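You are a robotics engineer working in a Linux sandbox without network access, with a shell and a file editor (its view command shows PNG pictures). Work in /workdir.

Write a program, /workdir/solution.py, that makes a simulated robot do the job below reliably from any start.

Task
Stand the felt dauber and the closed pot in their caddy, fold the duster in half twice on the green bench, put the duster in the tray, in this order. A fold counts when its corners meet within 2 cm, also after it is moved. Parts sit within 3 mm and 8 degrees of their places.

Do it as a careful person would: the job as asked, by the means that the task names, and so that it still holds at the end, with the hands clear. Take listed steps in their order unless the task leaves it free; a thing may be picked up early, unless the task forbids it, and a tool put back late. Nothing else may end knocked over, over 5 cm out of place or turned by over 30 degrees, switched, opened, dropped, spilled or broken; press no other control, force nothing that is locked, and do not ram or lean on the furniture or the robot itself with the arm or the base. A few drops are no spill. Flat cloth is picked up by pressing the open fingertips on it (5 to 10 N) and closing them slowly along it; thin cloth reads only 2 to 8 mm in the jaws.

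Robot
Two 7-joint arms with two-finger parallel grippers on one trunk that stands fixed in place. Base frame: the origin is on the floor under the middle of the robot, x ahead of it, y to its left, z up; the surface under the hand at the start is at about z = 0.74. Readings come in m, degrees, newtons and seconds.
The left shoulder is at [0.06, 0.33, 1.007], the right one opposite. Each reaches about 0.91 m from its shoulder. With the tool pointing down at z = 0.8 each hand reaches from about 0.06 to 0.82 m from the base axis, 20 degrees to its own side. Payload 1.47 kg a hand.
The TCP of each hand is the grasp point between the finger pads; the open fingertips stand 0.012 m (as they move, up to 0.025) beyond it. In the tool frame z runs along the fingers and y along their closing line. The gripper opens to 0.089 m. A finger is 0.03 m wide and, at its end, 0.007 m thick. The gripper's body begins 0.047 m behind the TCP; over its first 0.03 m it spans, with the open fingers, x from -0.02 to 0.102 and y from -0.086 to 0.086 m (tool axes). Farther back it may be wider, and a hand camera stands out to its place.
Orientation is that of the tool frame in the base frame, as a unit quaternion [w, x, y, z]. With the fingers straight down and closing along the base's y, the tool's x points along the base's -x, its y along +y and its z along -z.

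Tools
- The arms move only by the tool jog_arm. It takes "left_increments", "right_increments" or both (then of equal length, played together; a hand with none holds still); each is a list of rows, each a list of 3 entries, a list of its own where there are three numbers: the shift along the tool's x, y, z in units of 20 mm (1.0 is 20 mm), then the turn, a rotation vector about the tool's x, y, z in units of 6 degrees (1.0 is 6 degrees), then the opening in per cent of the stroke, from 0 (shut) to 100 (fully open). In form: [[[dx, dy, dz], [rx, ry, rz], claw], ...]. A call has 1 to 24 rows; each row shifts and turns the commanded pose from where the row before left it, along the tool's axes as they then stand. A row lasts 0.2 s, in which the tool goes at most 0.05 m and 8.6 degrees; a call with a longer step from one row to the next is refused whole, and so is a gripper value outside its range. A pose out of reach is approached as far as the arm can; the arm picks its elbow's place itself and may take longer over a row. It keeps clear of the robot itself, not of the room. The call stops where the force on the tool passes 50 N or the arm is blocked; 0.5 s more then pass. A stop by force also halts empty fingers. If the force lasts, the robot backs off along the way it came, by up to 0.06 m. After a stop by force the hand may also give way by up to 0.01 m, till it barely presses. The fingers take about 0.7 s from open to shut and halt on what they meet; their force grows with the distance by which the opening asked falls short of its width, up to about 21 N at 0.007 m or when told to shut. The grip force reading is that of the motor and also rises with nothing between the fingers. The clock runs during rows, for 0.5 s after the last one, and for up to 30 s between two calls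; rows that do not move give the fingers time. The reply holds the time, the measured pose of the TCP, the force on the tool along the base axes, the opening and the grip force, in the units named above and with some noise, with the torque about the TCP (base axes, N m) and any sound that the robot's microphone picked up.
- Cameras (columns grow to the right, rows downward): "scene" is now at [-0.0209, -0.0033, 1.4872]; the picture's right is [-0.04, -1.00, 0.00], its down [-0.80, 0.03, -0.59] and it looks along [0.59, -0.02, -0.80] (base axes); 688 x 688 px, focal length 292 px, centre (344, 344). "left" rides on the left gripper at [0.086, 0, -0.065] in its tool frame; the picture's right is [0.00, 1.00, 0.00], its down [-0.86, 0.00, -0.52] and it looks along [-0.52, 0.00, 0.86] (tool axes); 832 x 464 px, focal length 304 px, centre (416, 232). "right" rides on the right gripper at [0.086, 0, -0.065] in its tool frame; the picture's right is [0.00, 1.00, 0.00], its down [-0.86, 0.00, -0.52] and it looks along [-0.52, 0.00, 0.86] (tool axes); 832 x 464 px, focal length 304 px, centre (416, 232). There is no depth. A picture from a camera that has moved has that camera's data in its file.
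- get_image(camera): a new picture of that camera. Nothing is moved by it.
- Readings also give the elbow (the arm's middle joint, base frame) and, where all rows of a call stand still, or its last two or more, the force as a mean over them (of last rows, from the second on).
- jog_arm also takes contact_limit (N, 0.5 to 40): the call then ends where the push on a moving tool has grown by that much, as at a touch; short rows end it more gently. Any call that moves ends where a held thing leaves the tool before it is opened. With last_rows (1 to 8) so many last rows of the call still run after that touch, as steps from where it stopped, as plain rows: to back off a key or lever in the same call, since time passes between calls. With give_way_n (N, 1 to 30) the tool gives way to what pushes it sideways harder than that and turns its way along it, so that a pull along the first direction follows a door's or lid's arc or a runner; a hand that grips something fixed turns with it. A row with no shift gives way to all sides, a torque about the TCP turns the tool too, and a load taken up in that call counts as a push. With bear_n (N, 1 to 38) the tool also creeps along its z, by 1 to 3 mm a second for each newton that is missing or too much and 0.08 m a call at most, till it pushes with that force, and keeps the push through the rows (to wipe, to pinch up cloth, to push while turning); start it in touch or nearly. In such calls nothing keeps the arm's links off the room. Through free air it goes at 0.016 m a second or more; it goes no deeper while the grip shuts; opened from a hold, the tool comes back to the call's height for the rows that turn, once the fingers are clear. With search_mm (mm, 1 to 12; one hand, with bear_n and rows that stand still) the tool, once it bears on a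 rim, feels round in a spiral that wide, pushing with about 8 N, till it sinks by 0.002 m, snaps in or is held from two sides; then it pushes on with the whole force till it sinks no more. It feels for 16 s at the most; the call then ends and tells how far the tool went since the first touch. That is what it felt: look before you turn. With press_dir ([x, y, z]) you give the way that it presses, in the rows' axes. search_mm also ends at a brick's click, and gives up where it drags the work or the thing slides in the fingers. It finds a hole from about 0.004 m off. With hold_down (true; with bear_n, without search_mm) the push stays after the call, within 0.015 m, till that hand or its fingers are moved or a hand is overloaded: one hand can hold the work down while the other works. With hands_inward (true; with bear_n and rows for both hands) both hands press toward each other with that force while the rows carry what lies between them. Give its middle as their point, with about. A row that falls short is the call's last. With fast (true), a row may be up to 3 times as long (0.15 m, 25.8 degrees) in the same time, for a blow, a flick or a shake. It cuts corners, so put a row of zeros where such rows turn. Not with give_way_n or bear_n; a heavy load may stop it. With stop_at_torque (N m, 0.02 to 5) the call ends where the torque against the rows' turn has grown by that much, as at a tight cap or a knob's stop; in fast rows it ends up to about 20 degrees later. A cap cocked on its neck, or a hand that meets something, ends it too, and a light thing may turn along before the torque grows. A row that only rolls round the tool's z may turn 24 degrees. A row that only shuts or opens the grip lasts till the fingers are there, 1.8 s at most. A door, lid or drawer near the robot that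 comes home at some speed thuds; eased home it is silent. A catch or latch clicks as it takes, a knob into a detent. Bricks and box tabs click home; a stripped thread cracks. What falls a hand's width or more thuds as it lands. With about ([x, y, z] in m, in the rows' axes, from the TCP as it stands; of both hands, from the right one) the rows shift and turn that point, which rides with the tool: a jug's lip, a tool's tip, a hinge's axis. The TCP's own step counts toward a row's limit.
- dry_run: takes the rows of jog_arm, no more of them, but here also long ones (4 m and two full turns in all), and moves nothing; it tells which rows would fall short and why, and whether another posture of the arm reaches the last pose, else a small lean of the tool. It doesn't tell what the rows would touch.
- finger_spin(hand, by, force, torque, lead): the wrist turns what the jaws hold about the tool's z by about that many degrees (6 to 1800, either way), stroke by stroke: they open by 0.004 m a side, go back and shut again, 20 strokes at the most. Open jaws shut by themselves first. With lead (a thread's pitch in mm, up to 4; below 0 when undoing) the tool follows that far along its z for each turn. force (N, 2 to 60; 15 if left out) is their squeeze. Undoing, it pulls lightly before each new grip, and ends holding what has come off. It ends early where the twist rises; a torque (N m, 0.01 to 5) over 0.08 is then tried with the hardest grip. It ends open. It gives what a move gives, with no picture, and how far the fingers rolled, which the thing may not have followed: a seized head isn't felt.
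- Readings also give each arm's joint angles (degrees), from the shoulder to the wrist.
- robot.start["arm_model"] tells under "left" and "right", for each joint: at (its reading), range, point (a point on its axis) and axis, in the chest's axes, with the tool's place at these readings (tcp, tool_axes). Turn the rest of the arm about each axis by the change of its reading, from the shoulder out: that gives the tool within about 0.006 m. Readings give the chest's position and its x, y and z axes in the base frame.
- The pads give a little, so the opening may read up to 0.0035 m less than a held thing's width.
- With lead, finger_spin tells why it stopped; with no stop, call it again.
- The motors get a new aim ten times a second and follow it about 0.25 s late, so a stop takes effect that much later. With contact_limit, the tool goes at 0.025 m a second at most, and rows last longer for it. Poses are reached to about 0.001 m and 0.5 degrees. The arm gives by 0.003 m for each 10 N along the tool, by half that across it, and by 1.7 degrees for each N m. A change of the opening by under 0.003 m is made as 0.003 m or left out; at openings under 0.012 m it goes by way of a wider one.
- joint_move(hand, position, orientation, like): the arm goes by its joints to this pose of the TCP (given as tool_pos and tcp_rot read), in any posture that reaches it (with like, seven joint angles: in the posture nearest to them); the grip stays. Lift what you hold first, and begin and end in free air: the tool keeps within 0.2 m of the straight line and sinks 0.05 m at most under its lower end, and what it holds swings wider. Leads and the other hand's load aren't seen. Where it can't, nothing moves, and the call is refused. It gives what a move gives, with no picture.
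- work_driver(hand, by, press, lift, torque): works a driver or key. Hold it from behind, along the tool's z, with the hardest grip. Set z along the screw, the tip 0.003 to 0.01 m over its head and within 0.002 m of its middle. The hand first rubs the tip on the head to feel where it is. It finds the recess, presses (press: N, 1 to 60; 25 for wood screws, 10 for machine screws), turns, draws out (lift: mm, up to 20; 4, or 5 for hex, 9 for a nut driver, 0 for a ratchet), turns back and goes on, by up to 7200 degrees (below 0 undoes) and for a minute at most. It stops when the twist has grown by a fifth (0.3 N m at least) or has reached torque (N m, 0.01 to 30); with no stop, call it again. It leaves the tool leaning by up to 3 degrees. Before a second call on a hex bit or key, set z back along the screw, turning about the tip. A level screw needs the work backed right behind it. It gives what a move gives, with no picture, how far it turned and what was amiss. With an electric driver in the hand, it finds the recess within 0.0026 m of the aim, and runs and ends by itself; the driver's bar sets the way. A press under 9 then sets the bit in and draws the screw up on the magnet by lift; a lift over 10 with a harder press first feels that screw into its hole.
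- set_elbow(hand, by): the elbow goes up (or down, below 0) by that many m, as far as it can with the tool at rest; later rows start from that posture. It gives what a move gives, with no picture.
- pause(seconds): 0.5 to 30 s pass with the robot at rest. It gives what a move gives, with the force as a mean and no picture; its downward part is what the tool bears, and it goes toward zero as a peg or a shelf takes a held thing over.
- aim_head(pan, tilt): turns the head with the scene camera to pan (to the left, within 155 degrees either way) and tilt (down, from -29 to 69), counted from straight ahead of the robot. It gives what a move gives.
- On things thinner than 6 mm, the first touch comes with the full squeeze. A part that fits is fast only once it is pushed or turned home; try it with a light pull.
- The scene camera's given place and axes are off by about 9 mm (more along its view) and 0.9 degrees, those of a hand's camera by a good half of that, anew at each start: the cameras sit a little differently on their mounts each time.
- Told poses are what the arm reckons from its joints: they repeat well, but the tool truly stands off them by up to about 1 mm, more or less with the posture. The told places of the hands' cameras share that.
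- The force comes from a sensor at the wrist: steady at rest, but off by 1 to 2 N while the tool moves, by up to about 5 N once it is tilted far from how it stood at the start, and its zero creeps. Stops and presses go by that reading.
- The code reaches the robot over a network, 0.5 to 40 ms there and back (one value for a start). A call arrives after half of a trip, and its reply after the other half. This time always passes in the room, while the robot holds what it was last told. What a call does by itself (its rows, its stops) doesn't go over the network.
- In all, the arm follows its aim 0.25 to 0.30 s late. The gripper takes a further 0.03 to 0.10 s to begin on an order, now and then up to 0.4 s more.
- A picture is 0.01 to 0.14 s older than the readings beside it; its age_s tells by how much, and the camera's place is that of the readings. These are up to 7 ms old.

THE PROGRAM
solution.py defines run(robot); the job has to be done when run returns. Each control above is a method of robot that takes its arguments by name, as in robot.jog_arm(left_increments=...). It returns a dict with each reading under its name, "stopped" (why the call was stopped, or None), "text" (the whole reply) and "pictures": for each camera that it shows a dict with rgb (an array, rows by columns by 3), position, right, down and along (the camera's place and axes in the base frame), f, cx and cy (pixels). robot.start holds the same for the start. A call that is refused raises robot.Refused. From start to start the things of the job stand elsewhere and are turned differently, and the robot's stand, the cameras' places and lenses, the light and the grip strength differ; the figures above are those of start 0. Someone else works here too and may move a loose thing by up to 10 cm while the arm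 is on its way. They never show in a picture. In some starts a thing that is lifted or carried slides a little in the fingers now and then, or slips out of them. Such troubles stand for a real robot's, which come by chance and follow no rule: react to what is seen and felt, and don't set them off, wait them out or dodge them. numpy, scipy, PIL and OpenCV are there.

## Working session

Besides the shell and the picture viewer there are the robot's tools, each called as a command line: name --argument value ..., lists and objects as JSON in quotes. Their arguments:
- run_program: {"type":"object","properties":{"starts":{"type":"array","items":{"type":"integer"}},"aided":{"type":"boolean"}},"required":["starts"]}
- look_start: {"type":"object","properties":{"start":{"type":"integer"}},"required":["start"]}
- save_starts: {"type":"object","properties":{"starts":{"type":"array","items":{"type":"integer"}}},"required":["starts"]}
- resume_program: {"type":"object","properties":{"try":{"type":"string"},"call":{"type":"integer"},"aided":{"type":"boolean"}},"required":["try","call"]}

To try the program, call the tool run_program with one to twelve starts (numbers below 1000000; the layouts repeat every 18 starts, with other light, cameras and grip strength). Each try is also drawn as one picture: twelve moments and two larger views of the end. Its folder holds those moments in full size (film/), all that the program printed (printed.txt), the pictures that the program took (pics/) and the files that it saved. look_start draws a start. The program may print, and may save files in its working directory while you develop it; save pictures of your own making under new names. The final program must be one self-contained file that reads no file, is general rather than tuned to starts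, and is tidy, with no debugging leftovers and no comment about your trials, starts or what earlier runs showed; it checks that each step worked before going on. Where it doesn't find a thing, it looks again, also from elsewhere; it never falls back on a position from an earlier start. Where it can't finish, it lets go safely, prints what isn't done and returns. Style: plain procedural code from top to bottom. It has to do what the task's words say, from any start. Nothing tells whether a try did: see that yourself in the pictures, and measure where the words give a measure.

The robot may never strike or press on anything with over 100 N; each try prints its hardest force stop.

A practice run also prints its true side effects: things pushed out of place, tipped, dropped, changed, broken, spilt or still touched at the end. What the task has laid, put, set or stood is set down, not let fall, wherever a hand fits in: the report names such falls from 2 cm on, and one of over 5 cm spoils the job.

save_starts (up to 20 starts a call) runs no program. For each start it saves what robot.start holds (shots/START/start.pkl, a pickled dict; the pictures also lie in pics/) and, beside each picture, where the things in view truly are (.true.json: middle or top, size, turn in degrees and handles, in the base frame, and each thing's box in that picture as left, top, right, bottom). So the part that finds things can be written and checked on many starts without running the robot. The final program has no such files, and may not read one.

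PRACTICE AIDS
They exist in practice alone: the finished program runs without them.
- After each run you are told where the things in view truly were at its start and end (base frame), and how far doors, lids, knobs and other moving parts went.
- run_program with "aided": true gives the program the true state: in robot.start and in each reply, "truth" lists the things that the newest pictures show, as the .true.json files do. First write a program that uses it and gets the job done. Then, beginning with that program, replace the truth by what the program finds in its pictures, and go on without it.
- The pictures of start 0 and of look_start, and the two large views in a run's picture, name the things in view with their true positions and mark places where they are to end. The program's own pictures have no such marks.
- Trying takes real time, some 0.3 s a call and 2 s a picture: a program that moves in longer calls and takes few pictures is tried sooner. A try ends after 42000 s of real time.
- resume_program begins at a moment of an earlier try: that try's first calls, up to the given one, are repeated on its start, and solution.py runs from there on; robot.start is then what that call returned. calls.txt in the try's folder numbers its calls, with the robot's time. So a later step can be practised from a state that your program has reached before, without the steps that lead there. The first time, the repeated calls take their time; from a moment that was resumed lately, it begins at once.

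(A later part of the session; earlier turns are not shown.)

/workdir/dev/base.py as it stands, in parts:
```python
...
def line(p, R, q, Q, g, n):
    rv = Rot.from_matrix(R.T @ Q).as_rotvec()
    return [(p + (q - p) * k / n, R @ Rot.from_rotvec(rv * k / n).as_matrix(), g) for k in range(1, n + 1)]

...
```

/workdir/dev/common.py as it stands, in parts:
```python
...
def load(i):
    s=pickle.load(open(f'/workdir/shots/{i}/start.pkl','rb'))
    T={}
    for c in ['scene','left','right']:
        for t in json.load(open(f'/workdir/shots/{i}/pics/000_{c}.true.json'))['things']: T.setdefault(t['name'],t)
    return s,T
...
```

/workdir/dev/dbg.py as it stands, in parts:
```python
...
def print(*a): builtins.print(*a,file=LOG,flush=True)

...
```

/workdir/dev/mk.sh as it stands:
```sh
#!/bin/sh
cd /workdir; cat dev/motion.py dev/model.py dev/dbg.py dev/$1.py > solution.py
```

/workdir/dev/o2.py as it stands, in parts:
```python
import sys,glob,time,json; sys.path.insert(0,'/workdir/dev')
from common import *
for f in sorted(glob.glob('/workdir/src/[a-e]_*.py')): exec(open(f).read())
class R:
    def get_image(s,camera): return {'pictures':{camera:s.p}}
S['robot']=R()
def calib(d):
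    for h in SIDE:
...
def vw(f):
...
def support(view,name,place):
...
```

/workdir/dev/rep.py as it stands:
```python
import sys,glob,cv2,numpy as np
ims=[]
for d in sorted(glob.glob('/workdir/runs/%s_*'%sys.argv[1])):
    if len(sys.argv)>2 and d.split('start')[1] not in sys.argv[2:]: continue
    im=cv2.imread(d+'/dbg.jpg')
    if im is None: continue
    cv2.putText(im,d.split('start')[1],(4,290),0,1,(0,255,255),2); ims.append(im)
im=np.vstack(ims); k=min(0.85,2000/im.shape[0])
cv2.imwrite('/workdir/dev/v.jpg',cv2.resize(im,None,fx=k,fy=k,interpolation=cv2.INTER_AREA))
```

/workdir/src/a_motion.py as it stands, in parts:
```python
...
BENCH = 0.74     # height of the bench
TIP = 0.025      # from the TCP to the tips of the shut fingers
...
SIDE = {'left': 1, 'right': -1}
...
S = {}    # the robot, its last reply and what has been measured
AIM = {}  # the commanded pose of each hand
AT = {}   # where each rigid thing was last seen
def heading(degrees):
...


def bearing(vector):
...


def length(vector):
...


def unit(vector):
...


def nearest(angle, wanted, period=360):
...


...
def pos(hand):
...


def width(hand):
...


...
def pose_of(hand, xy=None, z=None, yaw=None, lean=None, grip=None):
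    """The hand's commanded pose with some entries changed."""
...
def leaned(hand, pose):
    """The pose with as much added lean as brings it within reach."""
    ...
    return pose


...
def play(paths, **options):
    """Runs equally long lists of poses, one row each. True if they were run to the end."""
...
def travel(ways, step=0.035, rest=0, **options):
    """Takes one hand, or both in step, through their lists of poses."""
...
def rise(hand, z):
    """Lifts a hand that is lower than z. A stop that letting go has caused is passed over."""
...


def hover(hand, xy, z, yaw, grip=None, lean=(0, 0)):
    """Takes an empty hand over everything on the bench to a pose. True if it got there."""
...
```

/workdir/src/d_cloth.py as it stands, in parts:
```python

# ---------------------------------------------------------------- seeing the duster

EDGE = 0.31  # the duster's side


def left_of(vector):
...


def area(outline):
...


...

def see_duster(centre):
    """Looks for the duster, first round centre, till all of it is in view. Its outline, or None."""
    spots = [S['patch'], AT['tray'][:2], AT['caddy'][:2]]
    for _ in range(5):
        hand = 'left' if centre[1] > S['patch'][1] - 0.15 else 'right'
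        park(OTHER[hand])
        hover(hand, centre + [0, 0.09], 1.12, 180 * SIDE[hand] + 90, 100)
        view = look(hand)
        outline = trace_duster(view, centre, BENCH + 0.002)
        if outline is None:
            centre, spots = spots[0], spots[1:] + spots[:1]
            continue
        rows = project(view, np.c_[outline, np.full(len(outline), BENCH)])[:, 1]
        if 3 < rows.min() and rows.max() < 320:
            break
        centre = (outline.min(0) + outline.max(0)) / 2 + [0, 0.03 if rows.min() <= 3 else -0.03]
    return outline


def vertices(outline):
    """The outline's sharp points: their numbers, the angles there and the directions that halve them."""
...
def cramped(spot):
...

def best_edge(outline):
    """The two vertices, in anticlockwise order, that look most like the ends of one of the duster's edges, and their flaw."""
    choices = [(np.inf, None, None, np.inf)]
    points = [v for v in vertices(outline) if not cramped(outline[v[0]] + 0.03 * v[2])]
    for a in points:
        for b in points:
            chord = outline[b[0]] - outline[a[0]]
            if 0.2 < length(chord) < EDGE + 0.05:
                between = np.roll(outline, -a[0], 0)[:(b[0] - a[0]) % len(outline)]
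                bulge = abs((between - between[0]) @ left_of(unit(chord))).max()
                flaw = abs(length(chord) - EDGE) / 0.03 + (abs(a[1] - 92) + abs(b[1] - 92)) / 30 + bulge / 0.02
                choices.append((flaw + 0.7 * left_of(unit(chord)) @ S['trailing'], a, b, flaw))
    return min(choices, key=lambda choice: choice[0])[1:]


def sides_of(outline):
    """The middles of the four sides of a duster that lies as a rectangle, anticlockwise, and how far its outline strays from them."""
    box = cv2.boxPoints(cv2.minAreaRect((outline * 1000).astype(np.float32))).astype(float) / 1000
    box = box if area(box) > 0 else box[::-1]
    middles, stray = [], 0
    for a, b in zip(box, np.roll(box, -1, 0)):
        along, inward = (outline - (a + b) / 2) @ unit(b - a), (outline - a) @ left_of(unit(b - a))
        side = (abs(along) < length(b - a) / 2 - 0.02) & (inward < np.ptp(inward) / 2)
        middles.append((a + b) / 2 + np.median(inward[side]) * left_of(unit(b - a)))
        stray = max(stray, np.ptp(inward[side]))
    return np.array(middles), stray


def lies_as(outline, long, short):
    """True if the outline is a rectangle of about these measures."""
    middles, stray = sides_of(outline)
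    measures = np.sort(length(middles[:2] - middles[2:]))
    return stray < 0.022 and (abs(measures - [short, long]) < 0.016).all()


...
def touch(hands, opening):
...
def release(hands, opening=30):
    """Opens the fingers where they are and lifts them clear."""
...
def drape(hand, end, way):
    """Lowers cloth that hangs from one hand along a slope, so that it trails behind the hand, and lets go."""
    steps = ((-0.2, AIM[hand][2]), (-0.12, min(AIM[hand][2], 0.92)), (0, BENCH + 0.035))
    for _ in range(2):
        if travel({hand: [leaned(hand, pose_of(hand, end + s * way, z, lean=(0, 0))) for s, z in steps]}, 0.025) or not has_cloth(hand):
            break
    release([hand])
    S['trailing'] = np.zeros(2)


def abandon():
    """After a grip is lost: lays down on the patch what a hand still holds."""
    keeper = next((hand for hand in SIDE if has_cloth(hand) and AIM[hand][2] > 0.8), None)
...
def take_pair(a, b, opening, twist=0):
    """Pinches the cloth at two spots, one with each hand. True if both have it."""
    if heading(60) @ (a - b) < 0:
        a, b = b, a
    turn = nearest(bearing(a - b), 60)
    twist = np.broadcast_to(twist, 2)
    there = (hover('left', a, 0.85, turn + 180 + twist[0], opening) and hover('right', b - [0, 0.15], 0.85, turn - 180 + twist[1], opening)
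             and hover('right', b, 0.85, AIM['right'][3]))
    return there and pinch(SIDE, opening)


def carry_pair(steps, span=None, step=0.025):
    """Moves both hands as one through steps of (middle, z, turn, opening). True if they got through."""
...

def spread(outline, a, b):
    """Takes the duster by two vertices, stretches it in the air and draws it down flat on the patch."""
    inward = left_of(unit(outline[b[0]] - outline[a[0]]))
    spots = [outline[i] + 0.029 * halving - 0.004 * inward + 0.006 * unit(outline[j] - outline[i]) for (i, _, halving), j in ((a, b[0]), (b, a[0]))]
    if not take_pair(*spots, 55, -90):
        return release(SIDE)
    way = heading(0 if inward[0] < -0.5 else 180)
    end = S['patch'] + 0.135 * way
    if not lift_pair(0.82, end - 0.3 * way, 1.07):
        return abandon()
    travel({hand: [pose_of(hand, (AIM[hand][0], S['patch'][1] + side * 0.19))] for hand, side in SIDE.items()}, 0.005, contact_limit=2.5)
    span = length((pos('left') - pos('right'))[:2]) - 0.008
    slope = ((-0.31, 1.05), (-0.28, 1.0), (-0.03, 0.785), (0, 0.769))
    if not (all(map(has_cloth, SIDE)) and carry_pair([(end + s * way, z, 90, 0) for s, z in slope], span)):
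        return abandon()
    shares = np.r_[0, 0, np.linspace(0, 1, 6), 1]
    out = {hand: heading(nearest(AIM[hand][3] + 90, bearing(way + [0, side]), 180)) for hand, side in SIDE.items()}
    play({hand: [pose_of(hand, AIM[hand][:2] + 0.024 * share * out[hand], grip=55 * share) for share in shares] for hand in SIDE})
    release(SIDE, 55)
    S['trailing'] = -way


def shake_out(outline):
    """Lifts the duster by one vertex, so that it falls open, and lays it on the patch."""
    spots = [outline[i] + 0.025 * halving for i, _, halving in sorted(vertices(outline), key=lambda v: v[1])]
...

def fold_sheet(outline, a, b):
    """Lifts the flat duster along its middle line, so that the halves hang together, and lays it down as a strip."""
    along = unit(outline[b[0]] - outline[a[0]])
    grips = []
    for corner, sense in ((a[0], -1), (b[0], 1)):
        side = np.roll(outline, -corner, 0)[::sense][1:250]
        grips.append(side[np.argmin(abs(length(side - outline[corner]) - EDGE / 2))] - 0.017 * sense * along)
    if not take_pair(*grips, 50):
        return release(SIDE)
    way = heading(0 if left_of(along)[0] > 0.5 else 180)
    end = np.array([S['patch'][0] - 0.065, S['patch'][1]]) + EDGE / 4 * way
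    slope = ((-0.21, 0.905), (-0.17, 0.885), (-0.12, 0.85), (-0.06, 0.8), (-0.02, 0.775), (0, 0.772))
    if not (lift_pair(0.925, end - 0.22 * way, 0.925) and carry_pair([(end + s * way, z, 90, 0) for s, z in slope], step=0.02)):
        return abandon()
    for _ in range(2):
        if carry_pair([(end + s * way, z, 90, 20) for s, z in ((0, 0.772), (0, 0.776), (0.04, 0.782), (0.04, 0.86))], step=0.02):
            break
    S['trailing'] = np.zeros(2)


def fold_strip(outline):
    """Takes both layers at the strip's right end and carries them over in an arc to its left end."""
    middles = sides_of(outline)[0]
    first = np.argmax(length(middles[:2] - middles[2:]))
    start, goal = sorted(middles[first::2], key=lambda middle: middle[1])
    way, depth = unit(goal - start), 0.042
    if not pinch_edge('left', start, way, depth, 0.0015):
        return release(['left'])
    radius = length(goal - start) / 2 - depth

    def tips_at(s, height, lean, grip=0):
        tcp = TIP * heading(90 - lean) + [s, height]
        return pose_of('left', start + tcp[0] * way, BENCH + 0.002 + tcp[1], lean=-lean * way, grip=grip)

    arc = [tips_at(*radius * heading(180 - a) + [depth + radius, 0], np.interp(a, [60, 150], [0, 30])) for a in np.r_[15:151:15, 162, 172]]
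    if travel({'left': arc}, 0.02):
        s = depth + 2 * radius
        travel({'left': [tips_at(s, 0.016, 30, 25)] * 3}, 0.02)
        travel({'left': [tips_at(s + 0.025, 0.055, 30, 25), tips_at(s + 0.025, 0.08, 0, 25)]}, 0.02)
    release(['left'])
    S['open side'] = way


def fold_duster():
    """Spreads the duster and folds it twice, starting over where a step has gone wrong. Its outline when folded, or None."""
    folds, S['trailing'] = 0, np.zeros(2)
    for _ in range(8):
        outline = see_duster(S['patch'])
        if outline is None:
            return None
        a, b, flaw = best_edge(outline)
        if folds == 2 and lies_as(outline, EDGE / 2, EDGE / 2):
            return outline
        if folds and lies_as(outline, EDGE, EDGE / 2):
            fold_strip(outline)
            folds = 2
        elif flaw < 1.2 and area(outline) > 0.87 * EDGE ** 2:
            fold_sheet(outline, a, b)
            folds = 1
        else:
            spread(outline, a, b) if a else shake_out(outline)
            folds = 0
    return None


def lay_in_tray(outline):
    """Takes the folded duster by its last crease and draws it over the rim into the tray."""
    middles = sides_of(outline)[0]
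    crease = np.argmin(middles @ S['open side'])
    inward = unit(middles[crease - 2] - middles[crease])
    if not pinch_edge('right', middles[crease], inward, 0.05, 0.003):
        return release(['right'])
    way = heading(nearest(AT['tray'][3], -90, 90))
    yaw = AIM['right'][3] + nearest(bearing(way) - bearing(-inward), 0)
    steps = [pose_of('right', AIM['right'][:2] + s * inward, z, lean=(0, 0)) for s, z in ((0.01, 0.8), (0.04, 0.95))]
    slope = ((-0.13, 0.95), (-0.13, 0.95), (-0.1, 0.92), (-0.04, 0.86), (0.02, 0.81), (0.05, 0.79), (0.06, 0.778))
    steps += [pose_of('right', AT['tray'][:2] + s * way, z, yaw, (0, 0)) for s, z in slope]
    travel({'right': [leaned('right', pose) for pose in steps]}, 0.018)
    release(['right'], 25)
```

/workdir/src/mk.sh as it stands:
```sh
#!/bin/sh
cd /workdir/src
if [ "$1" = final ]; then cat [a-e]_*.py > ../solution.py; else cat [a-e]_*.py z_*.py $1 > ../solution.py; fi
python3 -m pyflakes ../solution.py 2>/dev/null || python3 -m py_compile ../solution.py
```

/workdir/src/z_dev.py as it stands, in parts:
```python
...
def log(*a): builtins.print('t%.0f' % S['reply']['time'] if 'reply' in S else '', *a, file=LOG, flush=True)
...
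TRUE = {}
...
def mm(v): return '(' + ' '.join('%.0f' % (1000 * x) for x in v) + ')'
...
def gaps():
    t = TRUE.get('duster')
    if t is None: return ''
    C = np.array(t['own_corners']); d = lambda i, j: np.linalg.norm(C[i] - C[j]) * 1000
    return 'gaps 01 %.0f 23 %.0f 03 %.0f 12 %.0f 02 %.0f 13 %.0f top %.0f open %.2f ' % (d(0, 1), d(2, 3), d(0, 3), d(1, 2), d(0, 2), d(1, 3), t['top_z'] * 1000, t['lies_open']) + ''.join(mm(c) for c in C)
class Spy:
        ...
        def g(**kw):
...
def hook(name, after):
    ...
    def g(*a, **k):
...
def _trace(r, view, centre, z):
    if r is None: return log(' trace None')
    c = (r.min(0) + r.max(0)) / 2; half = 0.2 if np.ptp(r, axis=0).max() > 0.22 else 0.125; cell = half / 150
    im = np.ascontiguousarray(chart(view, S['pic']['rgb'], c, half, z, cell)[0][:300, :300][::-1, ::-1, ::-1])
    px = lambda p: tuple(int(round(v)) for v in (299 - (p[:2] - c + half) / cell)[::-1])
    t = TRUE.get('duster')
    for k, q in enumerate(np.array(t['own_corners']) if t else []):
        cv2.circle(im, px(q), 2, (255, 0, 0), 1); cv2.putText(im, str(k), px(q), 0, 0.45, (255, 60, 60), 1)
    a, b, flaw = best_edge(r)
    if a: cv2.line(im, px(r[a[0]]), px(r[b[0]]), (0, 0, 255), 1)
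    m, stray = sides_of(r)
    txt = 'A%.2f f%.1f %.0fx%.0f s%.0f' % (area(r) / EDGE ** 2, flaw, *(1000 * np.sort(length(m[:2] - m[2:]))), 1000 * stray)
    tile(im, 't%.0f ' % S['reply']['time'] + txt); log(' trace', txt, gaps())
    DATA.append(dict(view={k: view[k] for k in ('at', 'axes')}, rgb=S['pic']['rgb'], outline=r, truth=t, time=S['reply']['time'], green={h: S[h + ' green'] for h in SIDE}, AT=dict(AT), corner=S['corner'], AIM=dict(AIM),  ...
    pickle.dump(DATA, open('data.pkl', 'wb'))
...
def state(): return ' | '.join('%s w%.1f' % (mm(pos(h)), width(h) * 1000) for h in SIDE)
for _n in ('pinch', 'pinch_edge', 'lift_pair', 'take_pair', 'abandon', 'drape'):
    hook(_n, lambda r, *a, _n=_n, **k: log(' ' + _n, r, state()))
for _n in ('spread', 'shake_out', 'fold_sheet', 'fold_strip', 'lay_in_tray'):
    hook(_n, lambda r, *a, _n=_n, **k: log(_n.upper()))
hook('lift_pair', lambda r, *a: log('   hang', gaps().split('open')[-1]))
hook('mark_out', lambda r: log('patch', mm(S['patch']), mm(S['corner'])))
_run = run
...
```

View /workdir/dev/v.jpg

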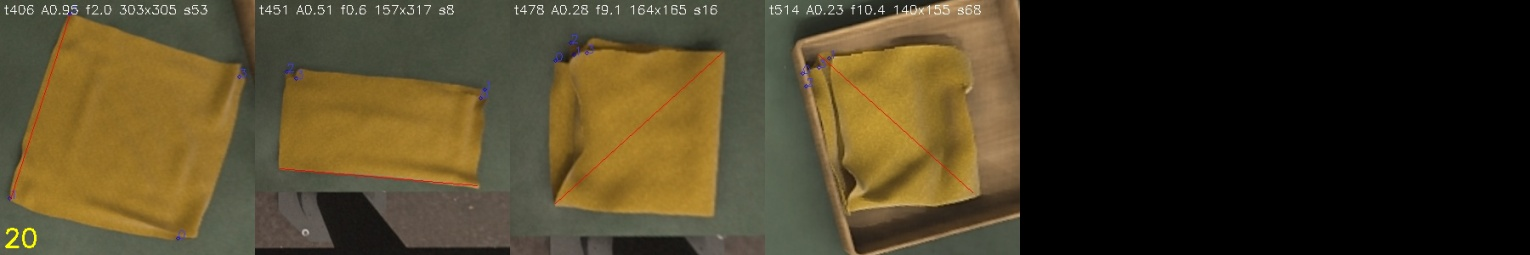

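```bash
cd /workdir; ls runs/035*; ls runs/035*/film; grep -n -i "stop\|force" runs/035*/calls.txt | head; sed -n 175,215p runs/035*/calls.txt | tr '\n' ';' | cut -c1-1500; cat runs/035*/printed.txt | head
```

```text
calls.txt
data.pkl
dbg.jpg
film
film.png
log.txt
pics
printed.txt
solution.py
00_196s.png
01_223s.png
02_235s.png
03_262s.png
04_292s.png
05_308s.png
06_345s.png
07_364s.png
08_404s.png
09_451s.png
10_477s.png
11_514s.png
175 335.8 s jog_arm;176 336.8 s jog_arm;177 337.9 s jog_arm;178 339.0 s jog_arm;179 340.8 s jog_arm;180 343.7 s joint_move;181 345.0 s jog_arm;182 347.2 s jog_arm;183 350.5 s joint_move;184 351.8 s jog_arm;185 351.9 s get_image;186 354.6 s joint_move;187 356.7 s jog_arm;188 359.3 s joint_move;189 362.4 s jog_arm;190 364.2 s jog_arm;191 365.1 s jog_arm;192 367.4 s jog_arm;193 369.6 s jog_arm;194 377.9 s jog_arm;195 379.1 s jog_arm;196 380.0 s jog_arm;197 383.4 s jog_arm;198 384.5 s jog_arm;199 387.0 s jog_arm;200 387.9 s jog_arm;201 389.2 s jog_arm;202 391.2 s jog_arm;203 392.9 s jog_arm;204 395.9 s joint_move;205 397.2 s jog_arm;206 399.3 s jog_arm;207 402.3 s joint_move;208 403.6 s jog_arm;209 403.6 s get_image;210 404.6 s pause;211 405.6 s jog_arm;212 405.6 s get_image;213 408.4 s joint_move;214 410.5 s jog_arm;215 414.4 s joint_move;
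```

View /workdir/runs/035_start20/film.png

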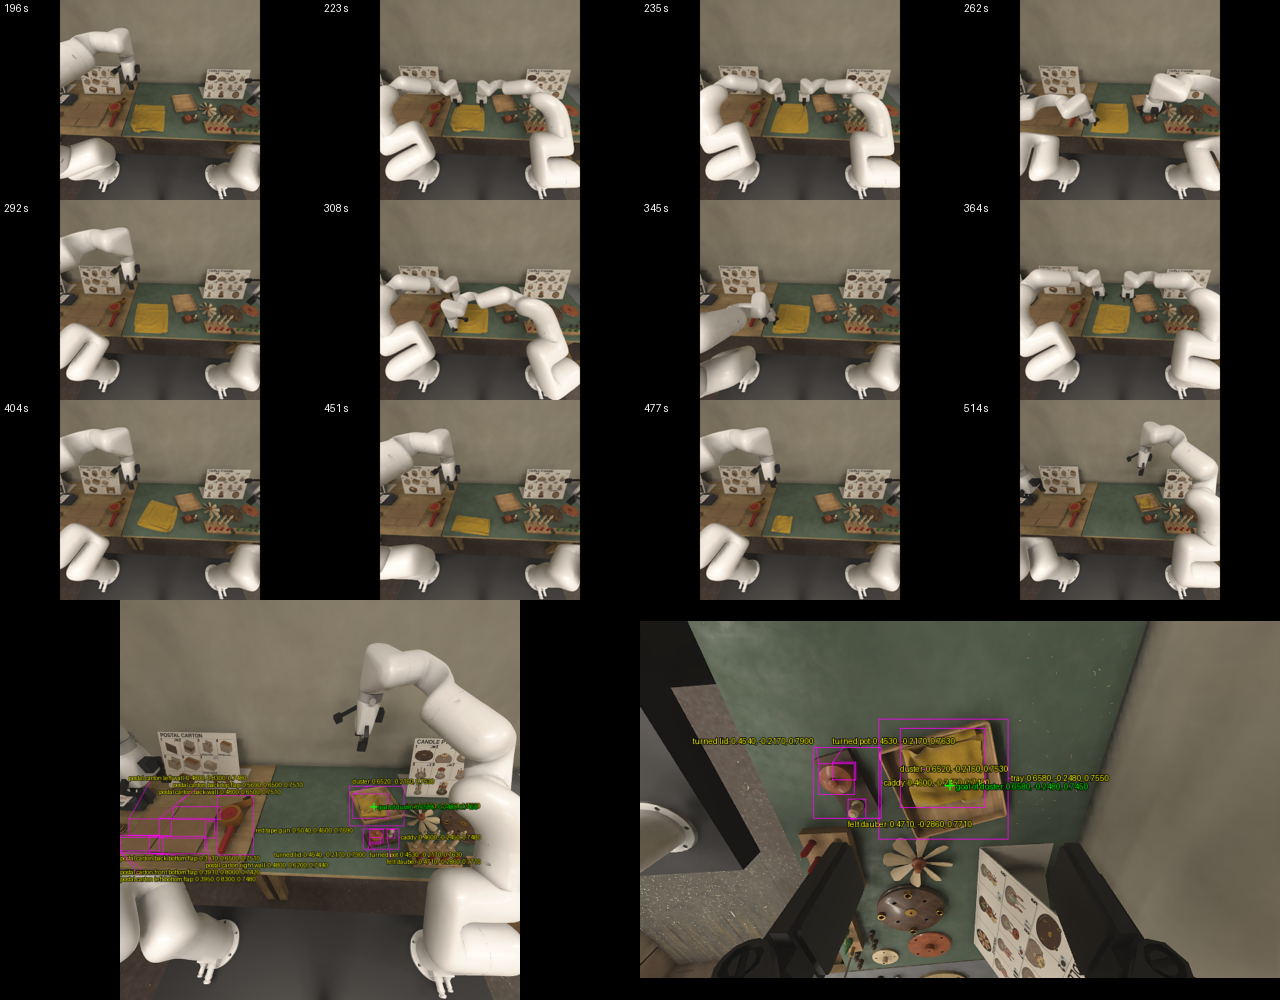

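```bash
cd /workdir; ls runs/035*/pics | tail -6; python3 - <<'E'
import pickle,cv2,numpy as np
D=pickle.load(open('/workdir/runs/035_start20/data.pkl','rb'))
print(D[1]['truth'])
t=[]
for d in D:
    rgb=d['rgb']; v=d['view']; o=d['outline']; c=np.r_[(o.min(0)+o.max(0))/2,0.745]
    q=(c-v['at'])@v['axes']; u=(q[:2]/q[2]*303.6+[415.5,231.5]).astype(int)
    r=150 if np.ptp(o,axis=0).max()>0.22 else 90
    im=cv2.getRectSubPix(rgb,(2*r,2*r),(float(u[0]),float(u[1])))
    t.append(cv2.resize(im,(640,640),interpolation=cv2.INTER_CUBIC)[...,::-1])
cv2.imwrite('dev/v.jpg',np.vstack([np.hstack(t[:2]),np.hstack(t[2:])]))
E
```

```text
277_left.json
277_left.png
293_left.json
293_left.png
311_right.json
311_right.png
{'name': 'duster', 'centre': [0.395, 0.097, 0.742], 'corners': [[0.452, -0.064, 0.741], [0.481, 0.247, 0.744], [0.33, 0.257, 0.749], [0.3, -0.049, 0.747]], 'top_z': 0.758, 'own_corners': [[0.439, -0.058, 0.758], [0.452, -0.064, 0.741], [0.481, 0.247, 0.744], [0.47, 0.232, 0.75]], 'lies_open': 0.5}
```

View /workdir/dev/v.jpg

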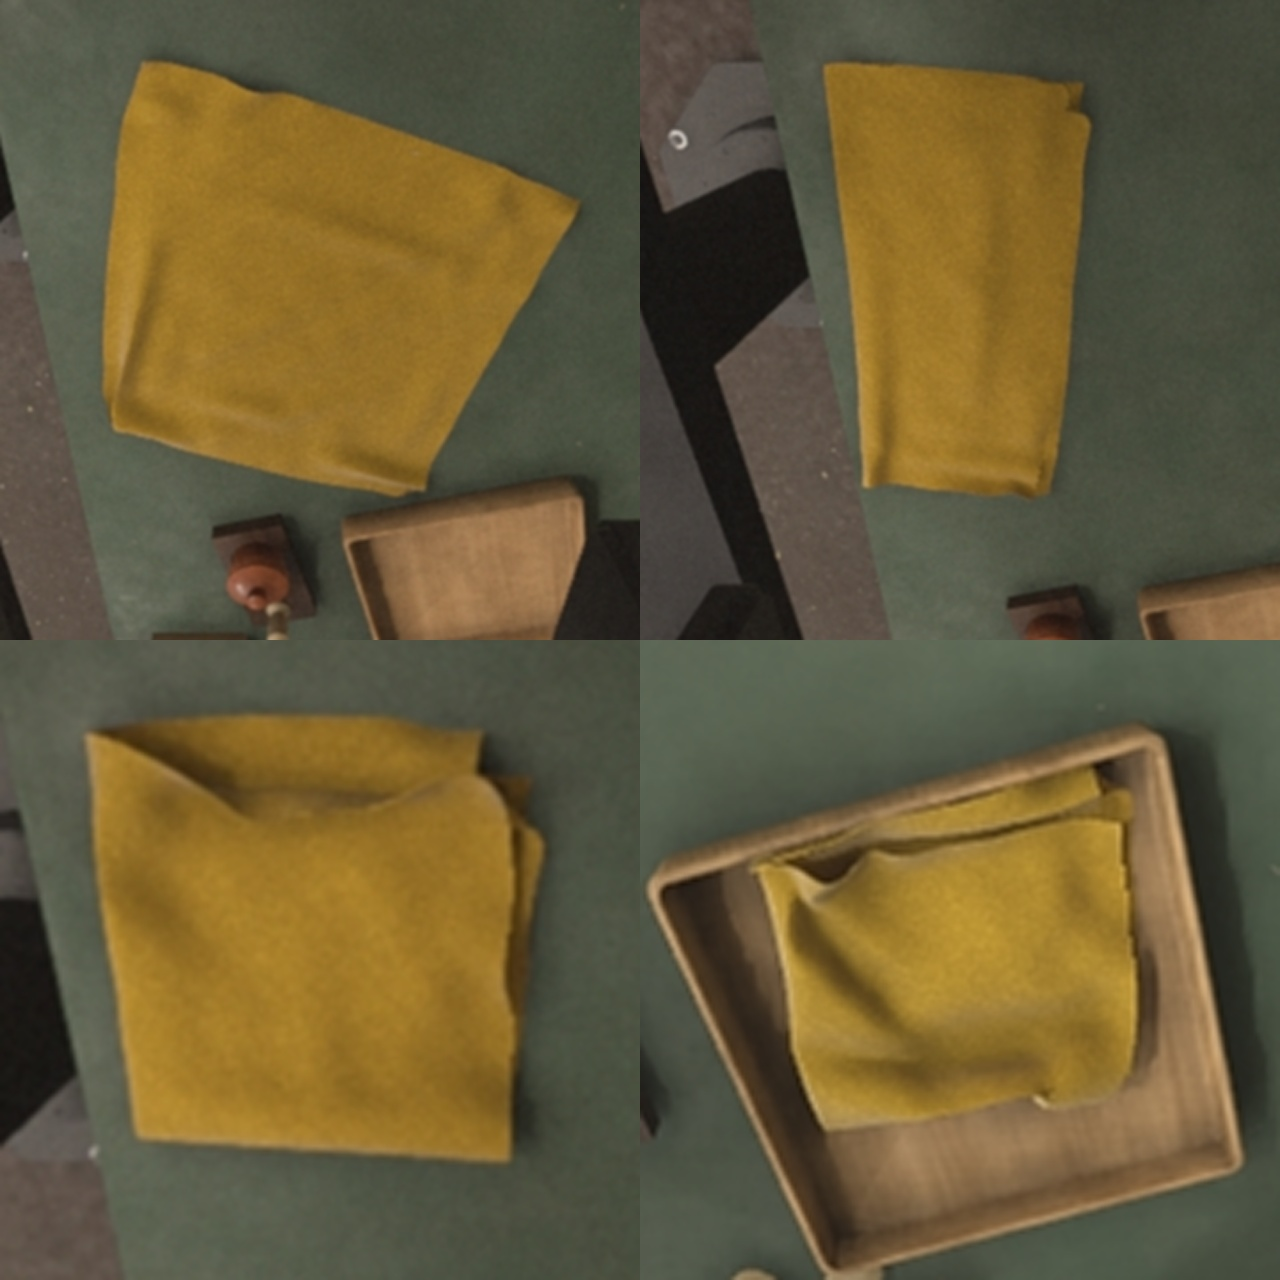

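```bash
cd /workdir; cat > dev/x3.py <<'E'
def cs(tag): log('  ',tag,gaps().split('open')[-1])
def wipe(hand,a,b,h,**o):
    yaw=nearest(bearing(b-a)+90,180*SIDE[hand],180)
    hover(hand,a,0.85,yaw,0)
    travel({hand:[pose_of(hand,z=0.765+h)]},0.02)
    travel({hand:[pose_of(hand,b)]},0.012,**o); rise(hand,0.86); cs('wiped')
_lift=lift_pair
def lift_pair(first,spot,z):
    r=_lift(first,spot,z)
    if S.pop('test',0):
        for k in range(2): S['reply']=S['robot'].pause(seconds=2); cs('wait')
        base={h:AIM[h].copy() for h in SIDE}
        for amp in ([0.04,0,0],[0,0,0.06],[0.08,0,0]):
            d=np.r_[amp,0,0,0,0]
            play({h:[base[h]+d*k for k in (1,0,1,0,1,0,1,0,0,0,0,0,0,0,0)] for h in SIDE},fast=True); cs('shaken %s %s'%(amp,state()))
    return r
def experiment():
    S['trailing']=heading(0)
    o=see_duster(S['patch']); a,b,f=best_edge(o); S['test']=1; spread(o,a,b)
    o=see_duster(S['patch'])
    C=np.array(TRUE['duster']['own_corners']); c=C[:,:2].mean(0)
    for q in C[np.argsort(-C[:,2])[:2]]:
        u=unit(q[:2]-c); wipe('left',q[:2]-0.08*u,q[:2]+0.02*u,0.003)
    o=see_duster(S['patch'])
    m=sides_of(o)[0]; k=np.argmax(abs(m[:2]-m[2:])[:,0]); u=unit(m[k+2]-m[k])
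    take_pair(m[k]+0.017*u,m[k+2]-0.017*u,50)
    way=heading(180); end = np.array([S['patch'][0] - 0.065, S['patch'][1]]) + EDGE / 4 * way
    lift_pair(0.925, end - 0.22 * way, 0.925)
    travel({hand: [pose_of(hand, (AIM[hand][0], S['patch'][1] + side * 0.16))] for hand, side in SIDE.items()}, 0.005, contact_limit=2.5); cs('stretched '+state())
    span = length((pos('left') - pos('right'))[:2]) - 0.004
    slope = ((-0.21, 0.905), (-0.17, 0.885), (-0.12, 0.85), (-0.06, 0.8), (-0.02, 0.775), (0, 0.772))
    carry_pair([(end + s * way, z, 90, 0) for s, z in slope], span, step=0.02); cs('laid')
    for _ in range(2):
        if carry_pair([(end + s * way, z, 90, 20) for s, z in ((0, 0.772), (0, 0.776), (0.04, 0.782), (0.04, 0.86))], step=0.02): break
    o=see_duster(S['patch']); fold_strip(o)
    o=see_duster(S['patch'])
    C=np.array(TRUE['duster']['own_corners']); q=C[:,:2].mean(0); c=(o.min(0)+o.max(0))/2; w=S['open side']
    wipe('left',c+0.02*w,c+0.1*w,0.009)
    u=unit(q-c); wipe('left',q-0.06*u,q+0.025*u,0.009)
    o=see_duster(S['patch'])
    hover('left',q-0.012*u,0.85,AIM['left'][3],0); touch(['left'],0); play({'left':[AIM['left']]*8},bear_n=10); cs('pressed '+state()); rise('left',0.86); cs('after')
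    o=see_duster(S['patch'])
    S['open side']=-w; lay_in_tray(o)
    see_duster(AT['tray'][:2])
E
cd dev; python3 resume.py 033_start20 2 x3.py
```

```text
['115 196.0 s get_image\n']
```

resume_program --try "033_start20" --call 115 --aided true

```text
start 20: the program ran to its end; ended at 453 s after 121 calls; force stops 0; side effects: none; picture: runs/036_start20/film.png
truly, at the start (base frame, m): caddy middle [0.46, -0.245, 0.748], turned -75.0 degrees; turned pot middle [0.45, -0.071, 0.759], turned 76.0 degrees; turned lid middle [0.348, -0.209, 0.756], turned -109.0 degrees; felt dauber middle [0.335, -0.069, 0.767], turned -178.0 degrees; duster middle [0.507, 0.125, 0.756], its own corners [[0.525, 0.175, 0.741], [0.609, 0.163, 0.755], [0.42, 0.036, 0.741], [0.459, 0.19, 0.741]], 27% lying open; green bench top [0.64, -0.32, 0.74], turned 180.0 degrees; tray top [0.649, -0.207, 0.745], turned -81.0 degrees; maple pillar middle [0.412, -0.373, 0.822], turned -90.0 degrees; maple pillar middle [0.412, -0.421, 0.822], turned -90.0 degrees; vane wheel middle [0.578, -0.43, 0.763], turned -90.0 degrees; tray middle [0.649, -0.207, 0.755], turned -81.0 degrees; maple pillar middle [0.412, -0.469, 0.822], turned -90.0 degrees; maple pillar middle [0.412, -0.517, 0.822], turned -90.0 degrees; red candle middle [0.358, -0.373, 0.78], turned -90.0 degrees; red candle middle [0.358, -0.421, 0.78], turned -90.0 degrees; pillar rack middle [0.385, -0.445, 0.752], turned -90.0 degrees
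truly, at the end (base frame, m): caddy middle [0.46, -0.245, 0.748], turned -74.0 degrees; turned pot middle [0.453, -0.217, 0.763], turned 78.0 degrees; turned lid middle [0.454, -0.217, 0.79], turned -108.0 degrees; felt dauber middle [0.471, -0.286, 0.771], turned -178.0 degrees; duster middle [0.642, -0.154, 0.752], its own corners [[0.608, -0.314, 0.755], [0.625, -0.053, 0.741], [0.646, -0.056, 0.741], [0.595, -0.287, 0.746]], 43% lying open; green bench top [0.64, -0.32, 0.74], turned 180.0 degrees; tray top [0.649, -0.207, 0.745], turned -81.0 degrees; postal carton back bottom flap middle [0.391, 0.65, 0.751], turned to 0.0 degrees (shut 90.0, open 0.0); postal carton right wall middle [0.48, 0.62, 0.744], turned to 2.0 degrees (shut 90.0, open 0.0); postal carton back wall middle [0.48, 0.65, 0.751], turned to 178.0 degrees (shut 90.0, open 0.0); red tape gun middle [0.504, 0.45, 0.769], turned 0.0 degrees; postal carton back top flap middle [0.569, 0.65, 0.751], turned to 0.0 degrees (shut 90.0, open 0.0); tray middle [0.649, -0.207, 0.755], turned -81.0 degrees; postal carton front bottom flap middle [0.391, 0.8, 0.742], turned to 0.0 degrees (shut 90.0, open 0.0); postal carton left bottom flap middle [0.395, 0.83, 0.748], turned to 0.0 degrees (shut 90.0, open 0.0); postal carton left wall middle [0.48, 0.83, 0.748], turned to 2.0 degrees (shut 90.0, open 0.0)
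truly, parts that move: postal carton right bottom flap turns from 90 (shut) to 0 (open) degrees: -0 at the start, -0 to -0 on the way, -0 at the end; postal carton back bottom flap turns from 90 (shut) to 0 (open) degrees: 0 at the start, 0 to 0 on the way, 0 at the end; postal carton right wall turns from 90 (shut) to 0 (open) degrees: 2 at the start, 2 to 2 on the way, 2 at the end; postal carton back wall turns from 90 (shut) to 0 (open) degrees: 178 at the start, 178 to 178 on the way, 178 at the end; postal carton back top flap turns from 90 (shut) to 0 (open) degrees: 0 at the start, 0 to 0 on the way, 0 at the end; postal carton front bottom flap turns from 90 (shut) to 0 (open) degrees: 0 at the start, 0 to 0 on the way, 0 at the end; postal carton left bottom flap turns from 90 (shut) to 0 (open) degrees: 0 at the start, 0 to 0 on the way, 0 at the end; postal carton left wall turns from 90 (shut) to 0 (open) degrees: 2 at the start, 2 to 2 on the way, 2 at the end
```

```bash
cd /workdir; python3 dev/rep.py 036; cut -c1-220 runs/036*/log.txt
```

```text
t198  trace A0.87 f1.5 279x297 s48 gaps 01 255 23 264 03 206 12 292 02 335 13 378 top 763 open 0.84 (369 215 743)(616 277 752)(612 -15 741)(349 10 741)
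t223  pinch True (599 250 768) w2.3 | (594 20 766) w2.0
t223  take_pair True (599 250 768) w2.3 | (594 20 766) w2.0
t230  lift_pair True (316 222 1066) w2.3 | (317 -6 1066) w2.0
t230    hang  0.20 (302 246 786)(328 222 1050)(335 -13 1025)(271 -33 794)
t232    wait  0.19 (308 248 787)(328 222 1050)(335 -13 1025)(281 -33 793)
t234    wait  0.19 (307 247 787)(328 222 1050)(335 -13 1025)(281 -33 793)
t238    shaken [0.04, 0, 0] (316 222 1066) w2.3 | (317 -6 1066) w2.0  0.20 (300 247 783)(328 222 1050)(335 -12 1025)(276 -35 791)
t242    shaken [0, 0, 0.06] (316 221 1067) w2.3 | (317 -7 1066) w2.0  0.18 (308 247 785)(328 222 1051)(335 -12 1025)(284 -34 791)
t245    shaken [0.08, 0, 0] (317 222 1066) w2.3 | (317 -6 1066) w2.0  0.21 (297 250 782)(329 222 1051)(335 -11 1025)(277 -36 789)
t257 SPREAD
t270  trace A1.00 f1.5 309x313 s23 gaps 01 302 23 304 03 308 12 289 02 442 13 407 top 755 open 0.98 (335 276 741)(634 237 751)(631 -52 741)(328 -32 752)
t281    wiped  0.98 (335 276 741)(634 237 751)(631 -52 741)(322 -36 750)
t293    wiped  0.98 (347 288 741)(653 268 751)(645 -38 741)(337 -21 750)
t300  trace A1.02 f0.9 313x314 s6 gaps 01 307 23 309 03 309 12 306 02 442 13 428 top 751 open 0.98 (347 288 741)(653 268 751)(645 -38 741)(337 -21 750)
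t321  pinch True (637 118 766) w2.0 | (355 130 766) w2.0
t321  take_pair True (637 118 766) w2.0 | (355 130 766) w2.0
t326  lift_pair True (557 248 921) w2.0 | (557 -38 920) w2.0
t326    hang  0.07 (564 -52 754)(547 256 761)(558 263 754)(569 -48 757)
t327    stretched (557 249 921) w2.0 | (558 -40 920) w2.0  0.07 (563 -52 754)(545 254 762)(554 262 754)(568 -48 757)
t332    laid  0.49 (473 -54 741)(476 259 741)(480 264 741)(474 -46 751)
t346  trace A0.52 f1.0 159x317 s2 gaps 01 313 23 310 03 13 12 6 02 318 13 305 top 754 open 0.50 (473 -54 741)(476 259 741)(480 264 741)(474 -46 751)
t357  pinch_edge True (402 -13 766) w6.1 | (420 -560 1060) w88.7
t368 FOLD_STRIP
t375  trace A0.27 f9.0 159x164 s5 gaps 01 21 23 18 03 9 12 6 02 18 13 22 top 758 open 0.26 (471 277 749)(476 258 741)(479 263 741)(473 280 741)
t385    wiped  0.29 (466 308 743)(476 258 740)(479 263 741)(485 297 741)
t394    wiped  0.29 (466 308 743)(476 258 740)(479 263 741)(485 297 741)
t401  trace A0.30 f9.6 161x179 s8 gaps 01 51 23 35 03 22 12 6 02 47 13 40 top 763 open 0.29 (466 308 743)(476 258 740)(479 263 741)(485 297 741)
t409    pressed (468 260 767) w0.0 | (420 -560 1060) w88.7  0.29 (468 308 741)(477 258 740)(480 262 741)(486 296 741)
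t410    after  0.29 (468 307 743)(477 258 740)(480 262 741)(485 296 741)
t413  trace A0.30 f9.5 161x179 s7 gaps 01 50 23 34 03 20 12 5 02 47 13 39 top 763 open 0.29 (468 307 743)(477 258 740)(480 262 741)(485 296 741)
t431  pinch_edge True (420 560 1060) w88.7 | (405 261 766) w7.2
t445 LAY_IN_TRAY
t454  trace A0.46 f5.2 159x301 s85 gaps 01 262 23 237 03 31 12 21 02 261 13 236 top 779 open 0.43 (608 -314 755)(625 -53 741)(646 -56 741)(595 -287 746)
```

View /workdir/dev/v.jpg

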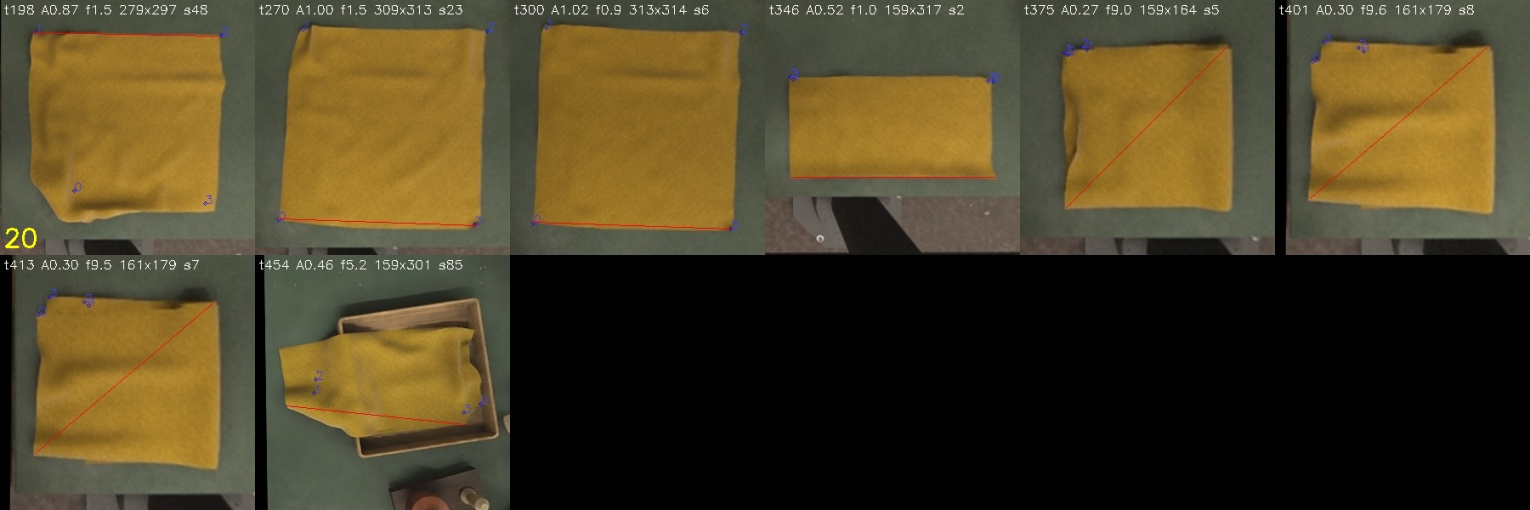

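```bash
cd /workdir; python3 - <<'E'
p='src/d_cloth.py'; s=open(p).read()
def rep(a,b):
    global s
    assert a in s,a
    s=s.replace(a,b)
def cut(a,b,new):
    global s
    i=s.index(a); j=s.index(b,i) if b else len(s)
    s=s[:i]+new+s[j:]
rep('def see_duster(centre):','def see_duster(centre, z=1.12):')
rep("hover(hand, centre + [0, 0.09], 1.12, 180 * SIDE[hand] + 90, 100)","hover(hand, centre + [0, 0.4 * (z - 0.895)], z, 180 * SIDE[hand] + 90, 100)")
rep("centre, spots = spots[0], spots[1:] + spots[:1]","centre, spots, z = spots[0], spots[1:] + spots[:1], 1.12")
rep("""        centre = (outline.min(0) + outline.max(0)) / 2 + [0, 0.03 if rows.min() <= 3 else -0.03]""","""        centre, z = (outline.min(0) + outline.max(0)) / 2 + [0, 0.03 if rows.min() <= 3 else -0.03], 1.12""")
cut('def best_edge','def sides_of','''def by_hand(a, b):
    """Two spots in the order left hand, right hand."""
    return (a, b) if heading(60) @ (a - b) > 0 else (b, a)


def strain(hand, spot):
    """By how many degrees the hand has to lean to reach a spot on the bench."""
    return length(leaned(hand, pose_of(hand, spot, BENCH + TIP, 0, (0, 0)))[4:6])


def best_edge(outline):
    """The two vertices, in anticlockwise order, that look most like the ends of one of the duster's edges, or None."""
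    choices = [(6, None)]
    points = [v for v in vertices(outline) if not cramped(outline[v[0]] + 0.03 * v[2])]
    for a in points:
        for b in points:
            ends, chord = outline[[a[0], b[0]]], outline[b[0]] - outline[a[0]]
            if 0.2 < length(chord) < EDGE + 0.05:
                between = np.roll(outline, -a[0], 0)[:(b[0] - a[0]) % len(outline)]
                bulge = abs((between - ends[0]) @ left_of(unit(chord))).max()
                flaw = abs(length(chord) - EDGE) / 0.03 + (abs(a[1] - 92) + abs(b[1] - 92)) / 30 + bulge / 0.02
                flaw += sum(map(strain, SIDE, by_hand(*ends))) / 8 + 0.7 * left_of(unit(chord)) @ S['trailing']
                flaw += 1.5 * sum(length(ends - tried).max() < 0.04 for tried in S['in vain'])
                choices.append((flaw, (a, b)))
    return min(choices, key=lambda choice: choice[0])[1]


''')
cut('def lies_as','# ------','''def lies_as(outline, long, short, slack):
    """True if the outline is a rectangle of about these measures."""
    middles, stray = sides_of(outline)
    measures = np.sort(length(middles[:2] - middles[2:])) - BLUR
    return stray < 2 * slack and (abs(measures - [short, long]) < slack).all()


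''')
rep("EDGE = 0.31  # the duster's side\n","EDGE = 0.31   # the duster's side\nBLUR = 0.004  # by how much cloth looks wider than it is\n")
rep("""    if heading(60) @ (a - b) < 0:
        a, b = b, a
    turn = nearest(bearing(a - b), 60)
    twist = np.broadcast_to(twist, 2)
""","""    a, b = by_hand(a, b)
    turn = nearest(bearing(a - b), 60)
""")
rep("twist[0]","twist"); rep("twist[1]","twist")
rep('''def spread(outline''','''def stretch():
    """Draws the hands apart till the cloth between them is taut. The span to go on with, or None if a hand has lost it."""
    travel({hand: [pose_of(hand, (AIM[hand][0], S['patch'][1] + side * 0.2))] for hand, side in SIDE.items()}, 0.005, contact_limit=2.5)
    return length((pos('left') - pos('right'))[:2]) - 0.005 if all(map(has_cloth, SIDE)) else None


def spread(outline''')
cut("    if not lift_pair(0.82, end","    shares =","""    span = lift_pair(0.82, end - 0.3 * way, 1.07) and stretch()
    slope = ((-0.31, 1.05), (-0.28, 1.0), (-0.03, 0.785), (0, 0.769))
    if not (span and carry_pair([(end + s * way, z, 90, 0) for s, z in slope], span)):
        return abandon()
""")
cut('def fold_sheet','    for _ in range(2):\n        if carry_pair','''def fold_sheet(outline):
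    """Lifts the flat duster along its middle line, so that the halves hang together, and lays it down as a strip."""
    middles = sides_of(outline)[0]
    a, b = middles[np.argmax(abs(middles[:2, 0] - middles[2:, 0]))::2]
    if not take_pair(a + 0.018 * unit(b - a), b + 0.018 * unit(a - b), 50):
        return release(SIDE)
    way = heading(180)
    end = S['patch'] + 0.14 * way
    span = lift_pair(0.925, end - 0.22 * way, 0.925) and stretch()
    slope = ((-0.21, 0.905), (-0.17, 0.885), (-0.12, 0.85), (-0.06, 0.8), (-0.02, 0.775), (0, 0.772))
    if not (span and carry_pair([(end + s * way, z, 90, 0) for s, z in slope], span, 0.02)):
        return abandon()
''')
rep("""            break
    S['trailing'] = np.zeros(2)


def fold_strip""","""            break
    S['trailing'] = -way


def fold_strip""")
rep("radius = length(goal - start) / 2 - depth","radius = (length(goal - start) - S.get('short', 0)) / 2 - depth")
rep("""        travel({'left': [tips_at(s, 0.016, 30, 25)] * 3}, 0.02)
""","""        mark('landed')
        travel({'left': [tips_at(s, 0.016, 30, 25)] * 3}, 0.02)
        mark('opened')
""")
cut('def fold_duster','def lay_in_tray','''def fold_duster():
    """Spreads the duster and folds it twice, starting over where a step has gone wrong. Its outline when folded, or None."""
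    folds, S['trailing'], S['in vain'], last = 0, np.zeros(2), [], None
    for _ in range(11):
        outline = see_duster(S['patch'] + [-0.06, 0.08], 0.97) if folds == 2 else see_duster(S['patch'])
        if outline is None:
            return None
        if last and area(outline) < min(last[1] + 0.1 * EDGE ** 2, 0.75 * EDGE ** 2) or last and abs(area(outline) - last[1]) < 0.0005:
            S['in vain'].append(last[0])
        last = None
        if folds == 2 and lies_as(outline, EDGE / 2, EDGE / 2, 0.016):
            return outline
        if folds and lies_as(outline, EDGE, EDGE / 2, 0.008):
            fold_strip(outline)
            folds = 2
        elif lies_as(outline, EDGE, EDGE, 0.013) and area(outline) > 0.98 * EDGE ** 2:
            fold_sheet(outline)
            folds = 1
        elif edge := best_edge(outline):
            spread(outline, *edge)
            folds, last = 0, (outline[[edge[0][0], edge[1][0]]], area(outline))
        else:
            shake_out(outline)
            folds = 0
    return None


''')
open(p,'w').write(s)
p='src/e_main.py'; s=open(p).read()
rep("see_duster(AT['tray'][:2])","see_duster(AT['tray'][:2], 0.97)")
open(p,'w').write(s)
p='src/z_dev.py'; s=open(p).read()
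rep("""    a, b, flaw = best_edge(r)
    if a: cv2.line(im, px(r[a[0]]), px(r[b[0]]), (0, 0, 255), 1)""","""    S.setdefault('in vain', []); e = best_edge(r)
    if e: cv2.line(im, px(r[e[0][0]]), px(r[e[1][0]]), (0, 0, 255), 1)""")
rep("'A%.2f f%.1f %.0fx%.0f s%.0f' % (area(r) / EDGE ** 2, flaw,","'A%.2f %.0fx%.0f s%.0f' % (area(r) / EDGE ** 2,")
rep("log(' trace', txt, gaps())","log('T', txt, gaps() if area(r) < 0.06 and stray < 0.04 else '')")
rep("""for _n in ('pinch', 'pinch_edge', 'lift_pair', 'take_pair', 'abandon', 'drape'):
    hook(_n, lambda r, *a, _n=_n, **k: log(' ' + _n, r, state()))""","""for _n in ('pinch_edge', 'lift_pair', 'take_pair', 'abandon', 'drape'):
    hook(_n, lambda r, *a, _n=_n, **k: r or log(' ' + _n, r, state()))
def mark(tag): log('   ', tag, gaps().split('top')[-1])
hook('stretch', lambda r: log('  span', r and round(r * 1000), [round(width(h) * 1000, 1) for h in SIDE]))""")
rep("""hook('lift_pair', lambda r, *a: log('   hang', gaps().split('open')[-1]))\n""","")
rep("""    return 'gaps 01 %.0f 23 %.0f 03 %.0f 12 %.0f 02 %.0f 13 %.0f top %.0f open %.2f ' % (d(0, 1), d(2, 3), d(0, 3), d(1, 2), d(0, 2), d(1, 3), t['top_z'] * 1000, t['lies_open']) + ''.join(mm(c) for c in C)""",
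"""    g = sorted([d(0, 1), d(2, 3), d(0, 3), d(1, 2), d(0, 2), d(1, 3)])
    return 'gap %s top %.0f ' % ('%.0f' % g[-1] if g[-1] < 100 else '%.0f,%.0f' % tuple(g[:2]), t['top_z'] * 1000 - 740) + ''.join(mm(c - [0, 0, 0.74]) for c in C)""")
open(p,'w').write(s)
E
cat > dev/y1.py <<'E'
_fs=fold_strip
def fold_strip(o):
    S['short']=0.008
    _fs(o)
_lt=lay_in_tray
def lay_in_tray(o):
    if S['corner'][0]<0.27 or S['corner'][0]>0.37: S['open side']=heading(0); log('via A')
    else: log('via B')
    _lt(o)
E
src/mk.sh ../dev/y1.py; cat > dev/lg.sh <<'E'
#!/bin/sh
# lg.sh RUN : cloth part of the logs
for d in /workdir/runs/$1_*; do echo "## ${d##*start}"; grep -v " find \|pick \|carry \|insert \|seated \|bench \|STOW .* True\|SPREAD\|FOLD_\|SEARCH" $d/log.txt | cut -c1-200; done
E
chmod +x dev/lg.sh
```

```text
(no output)
```

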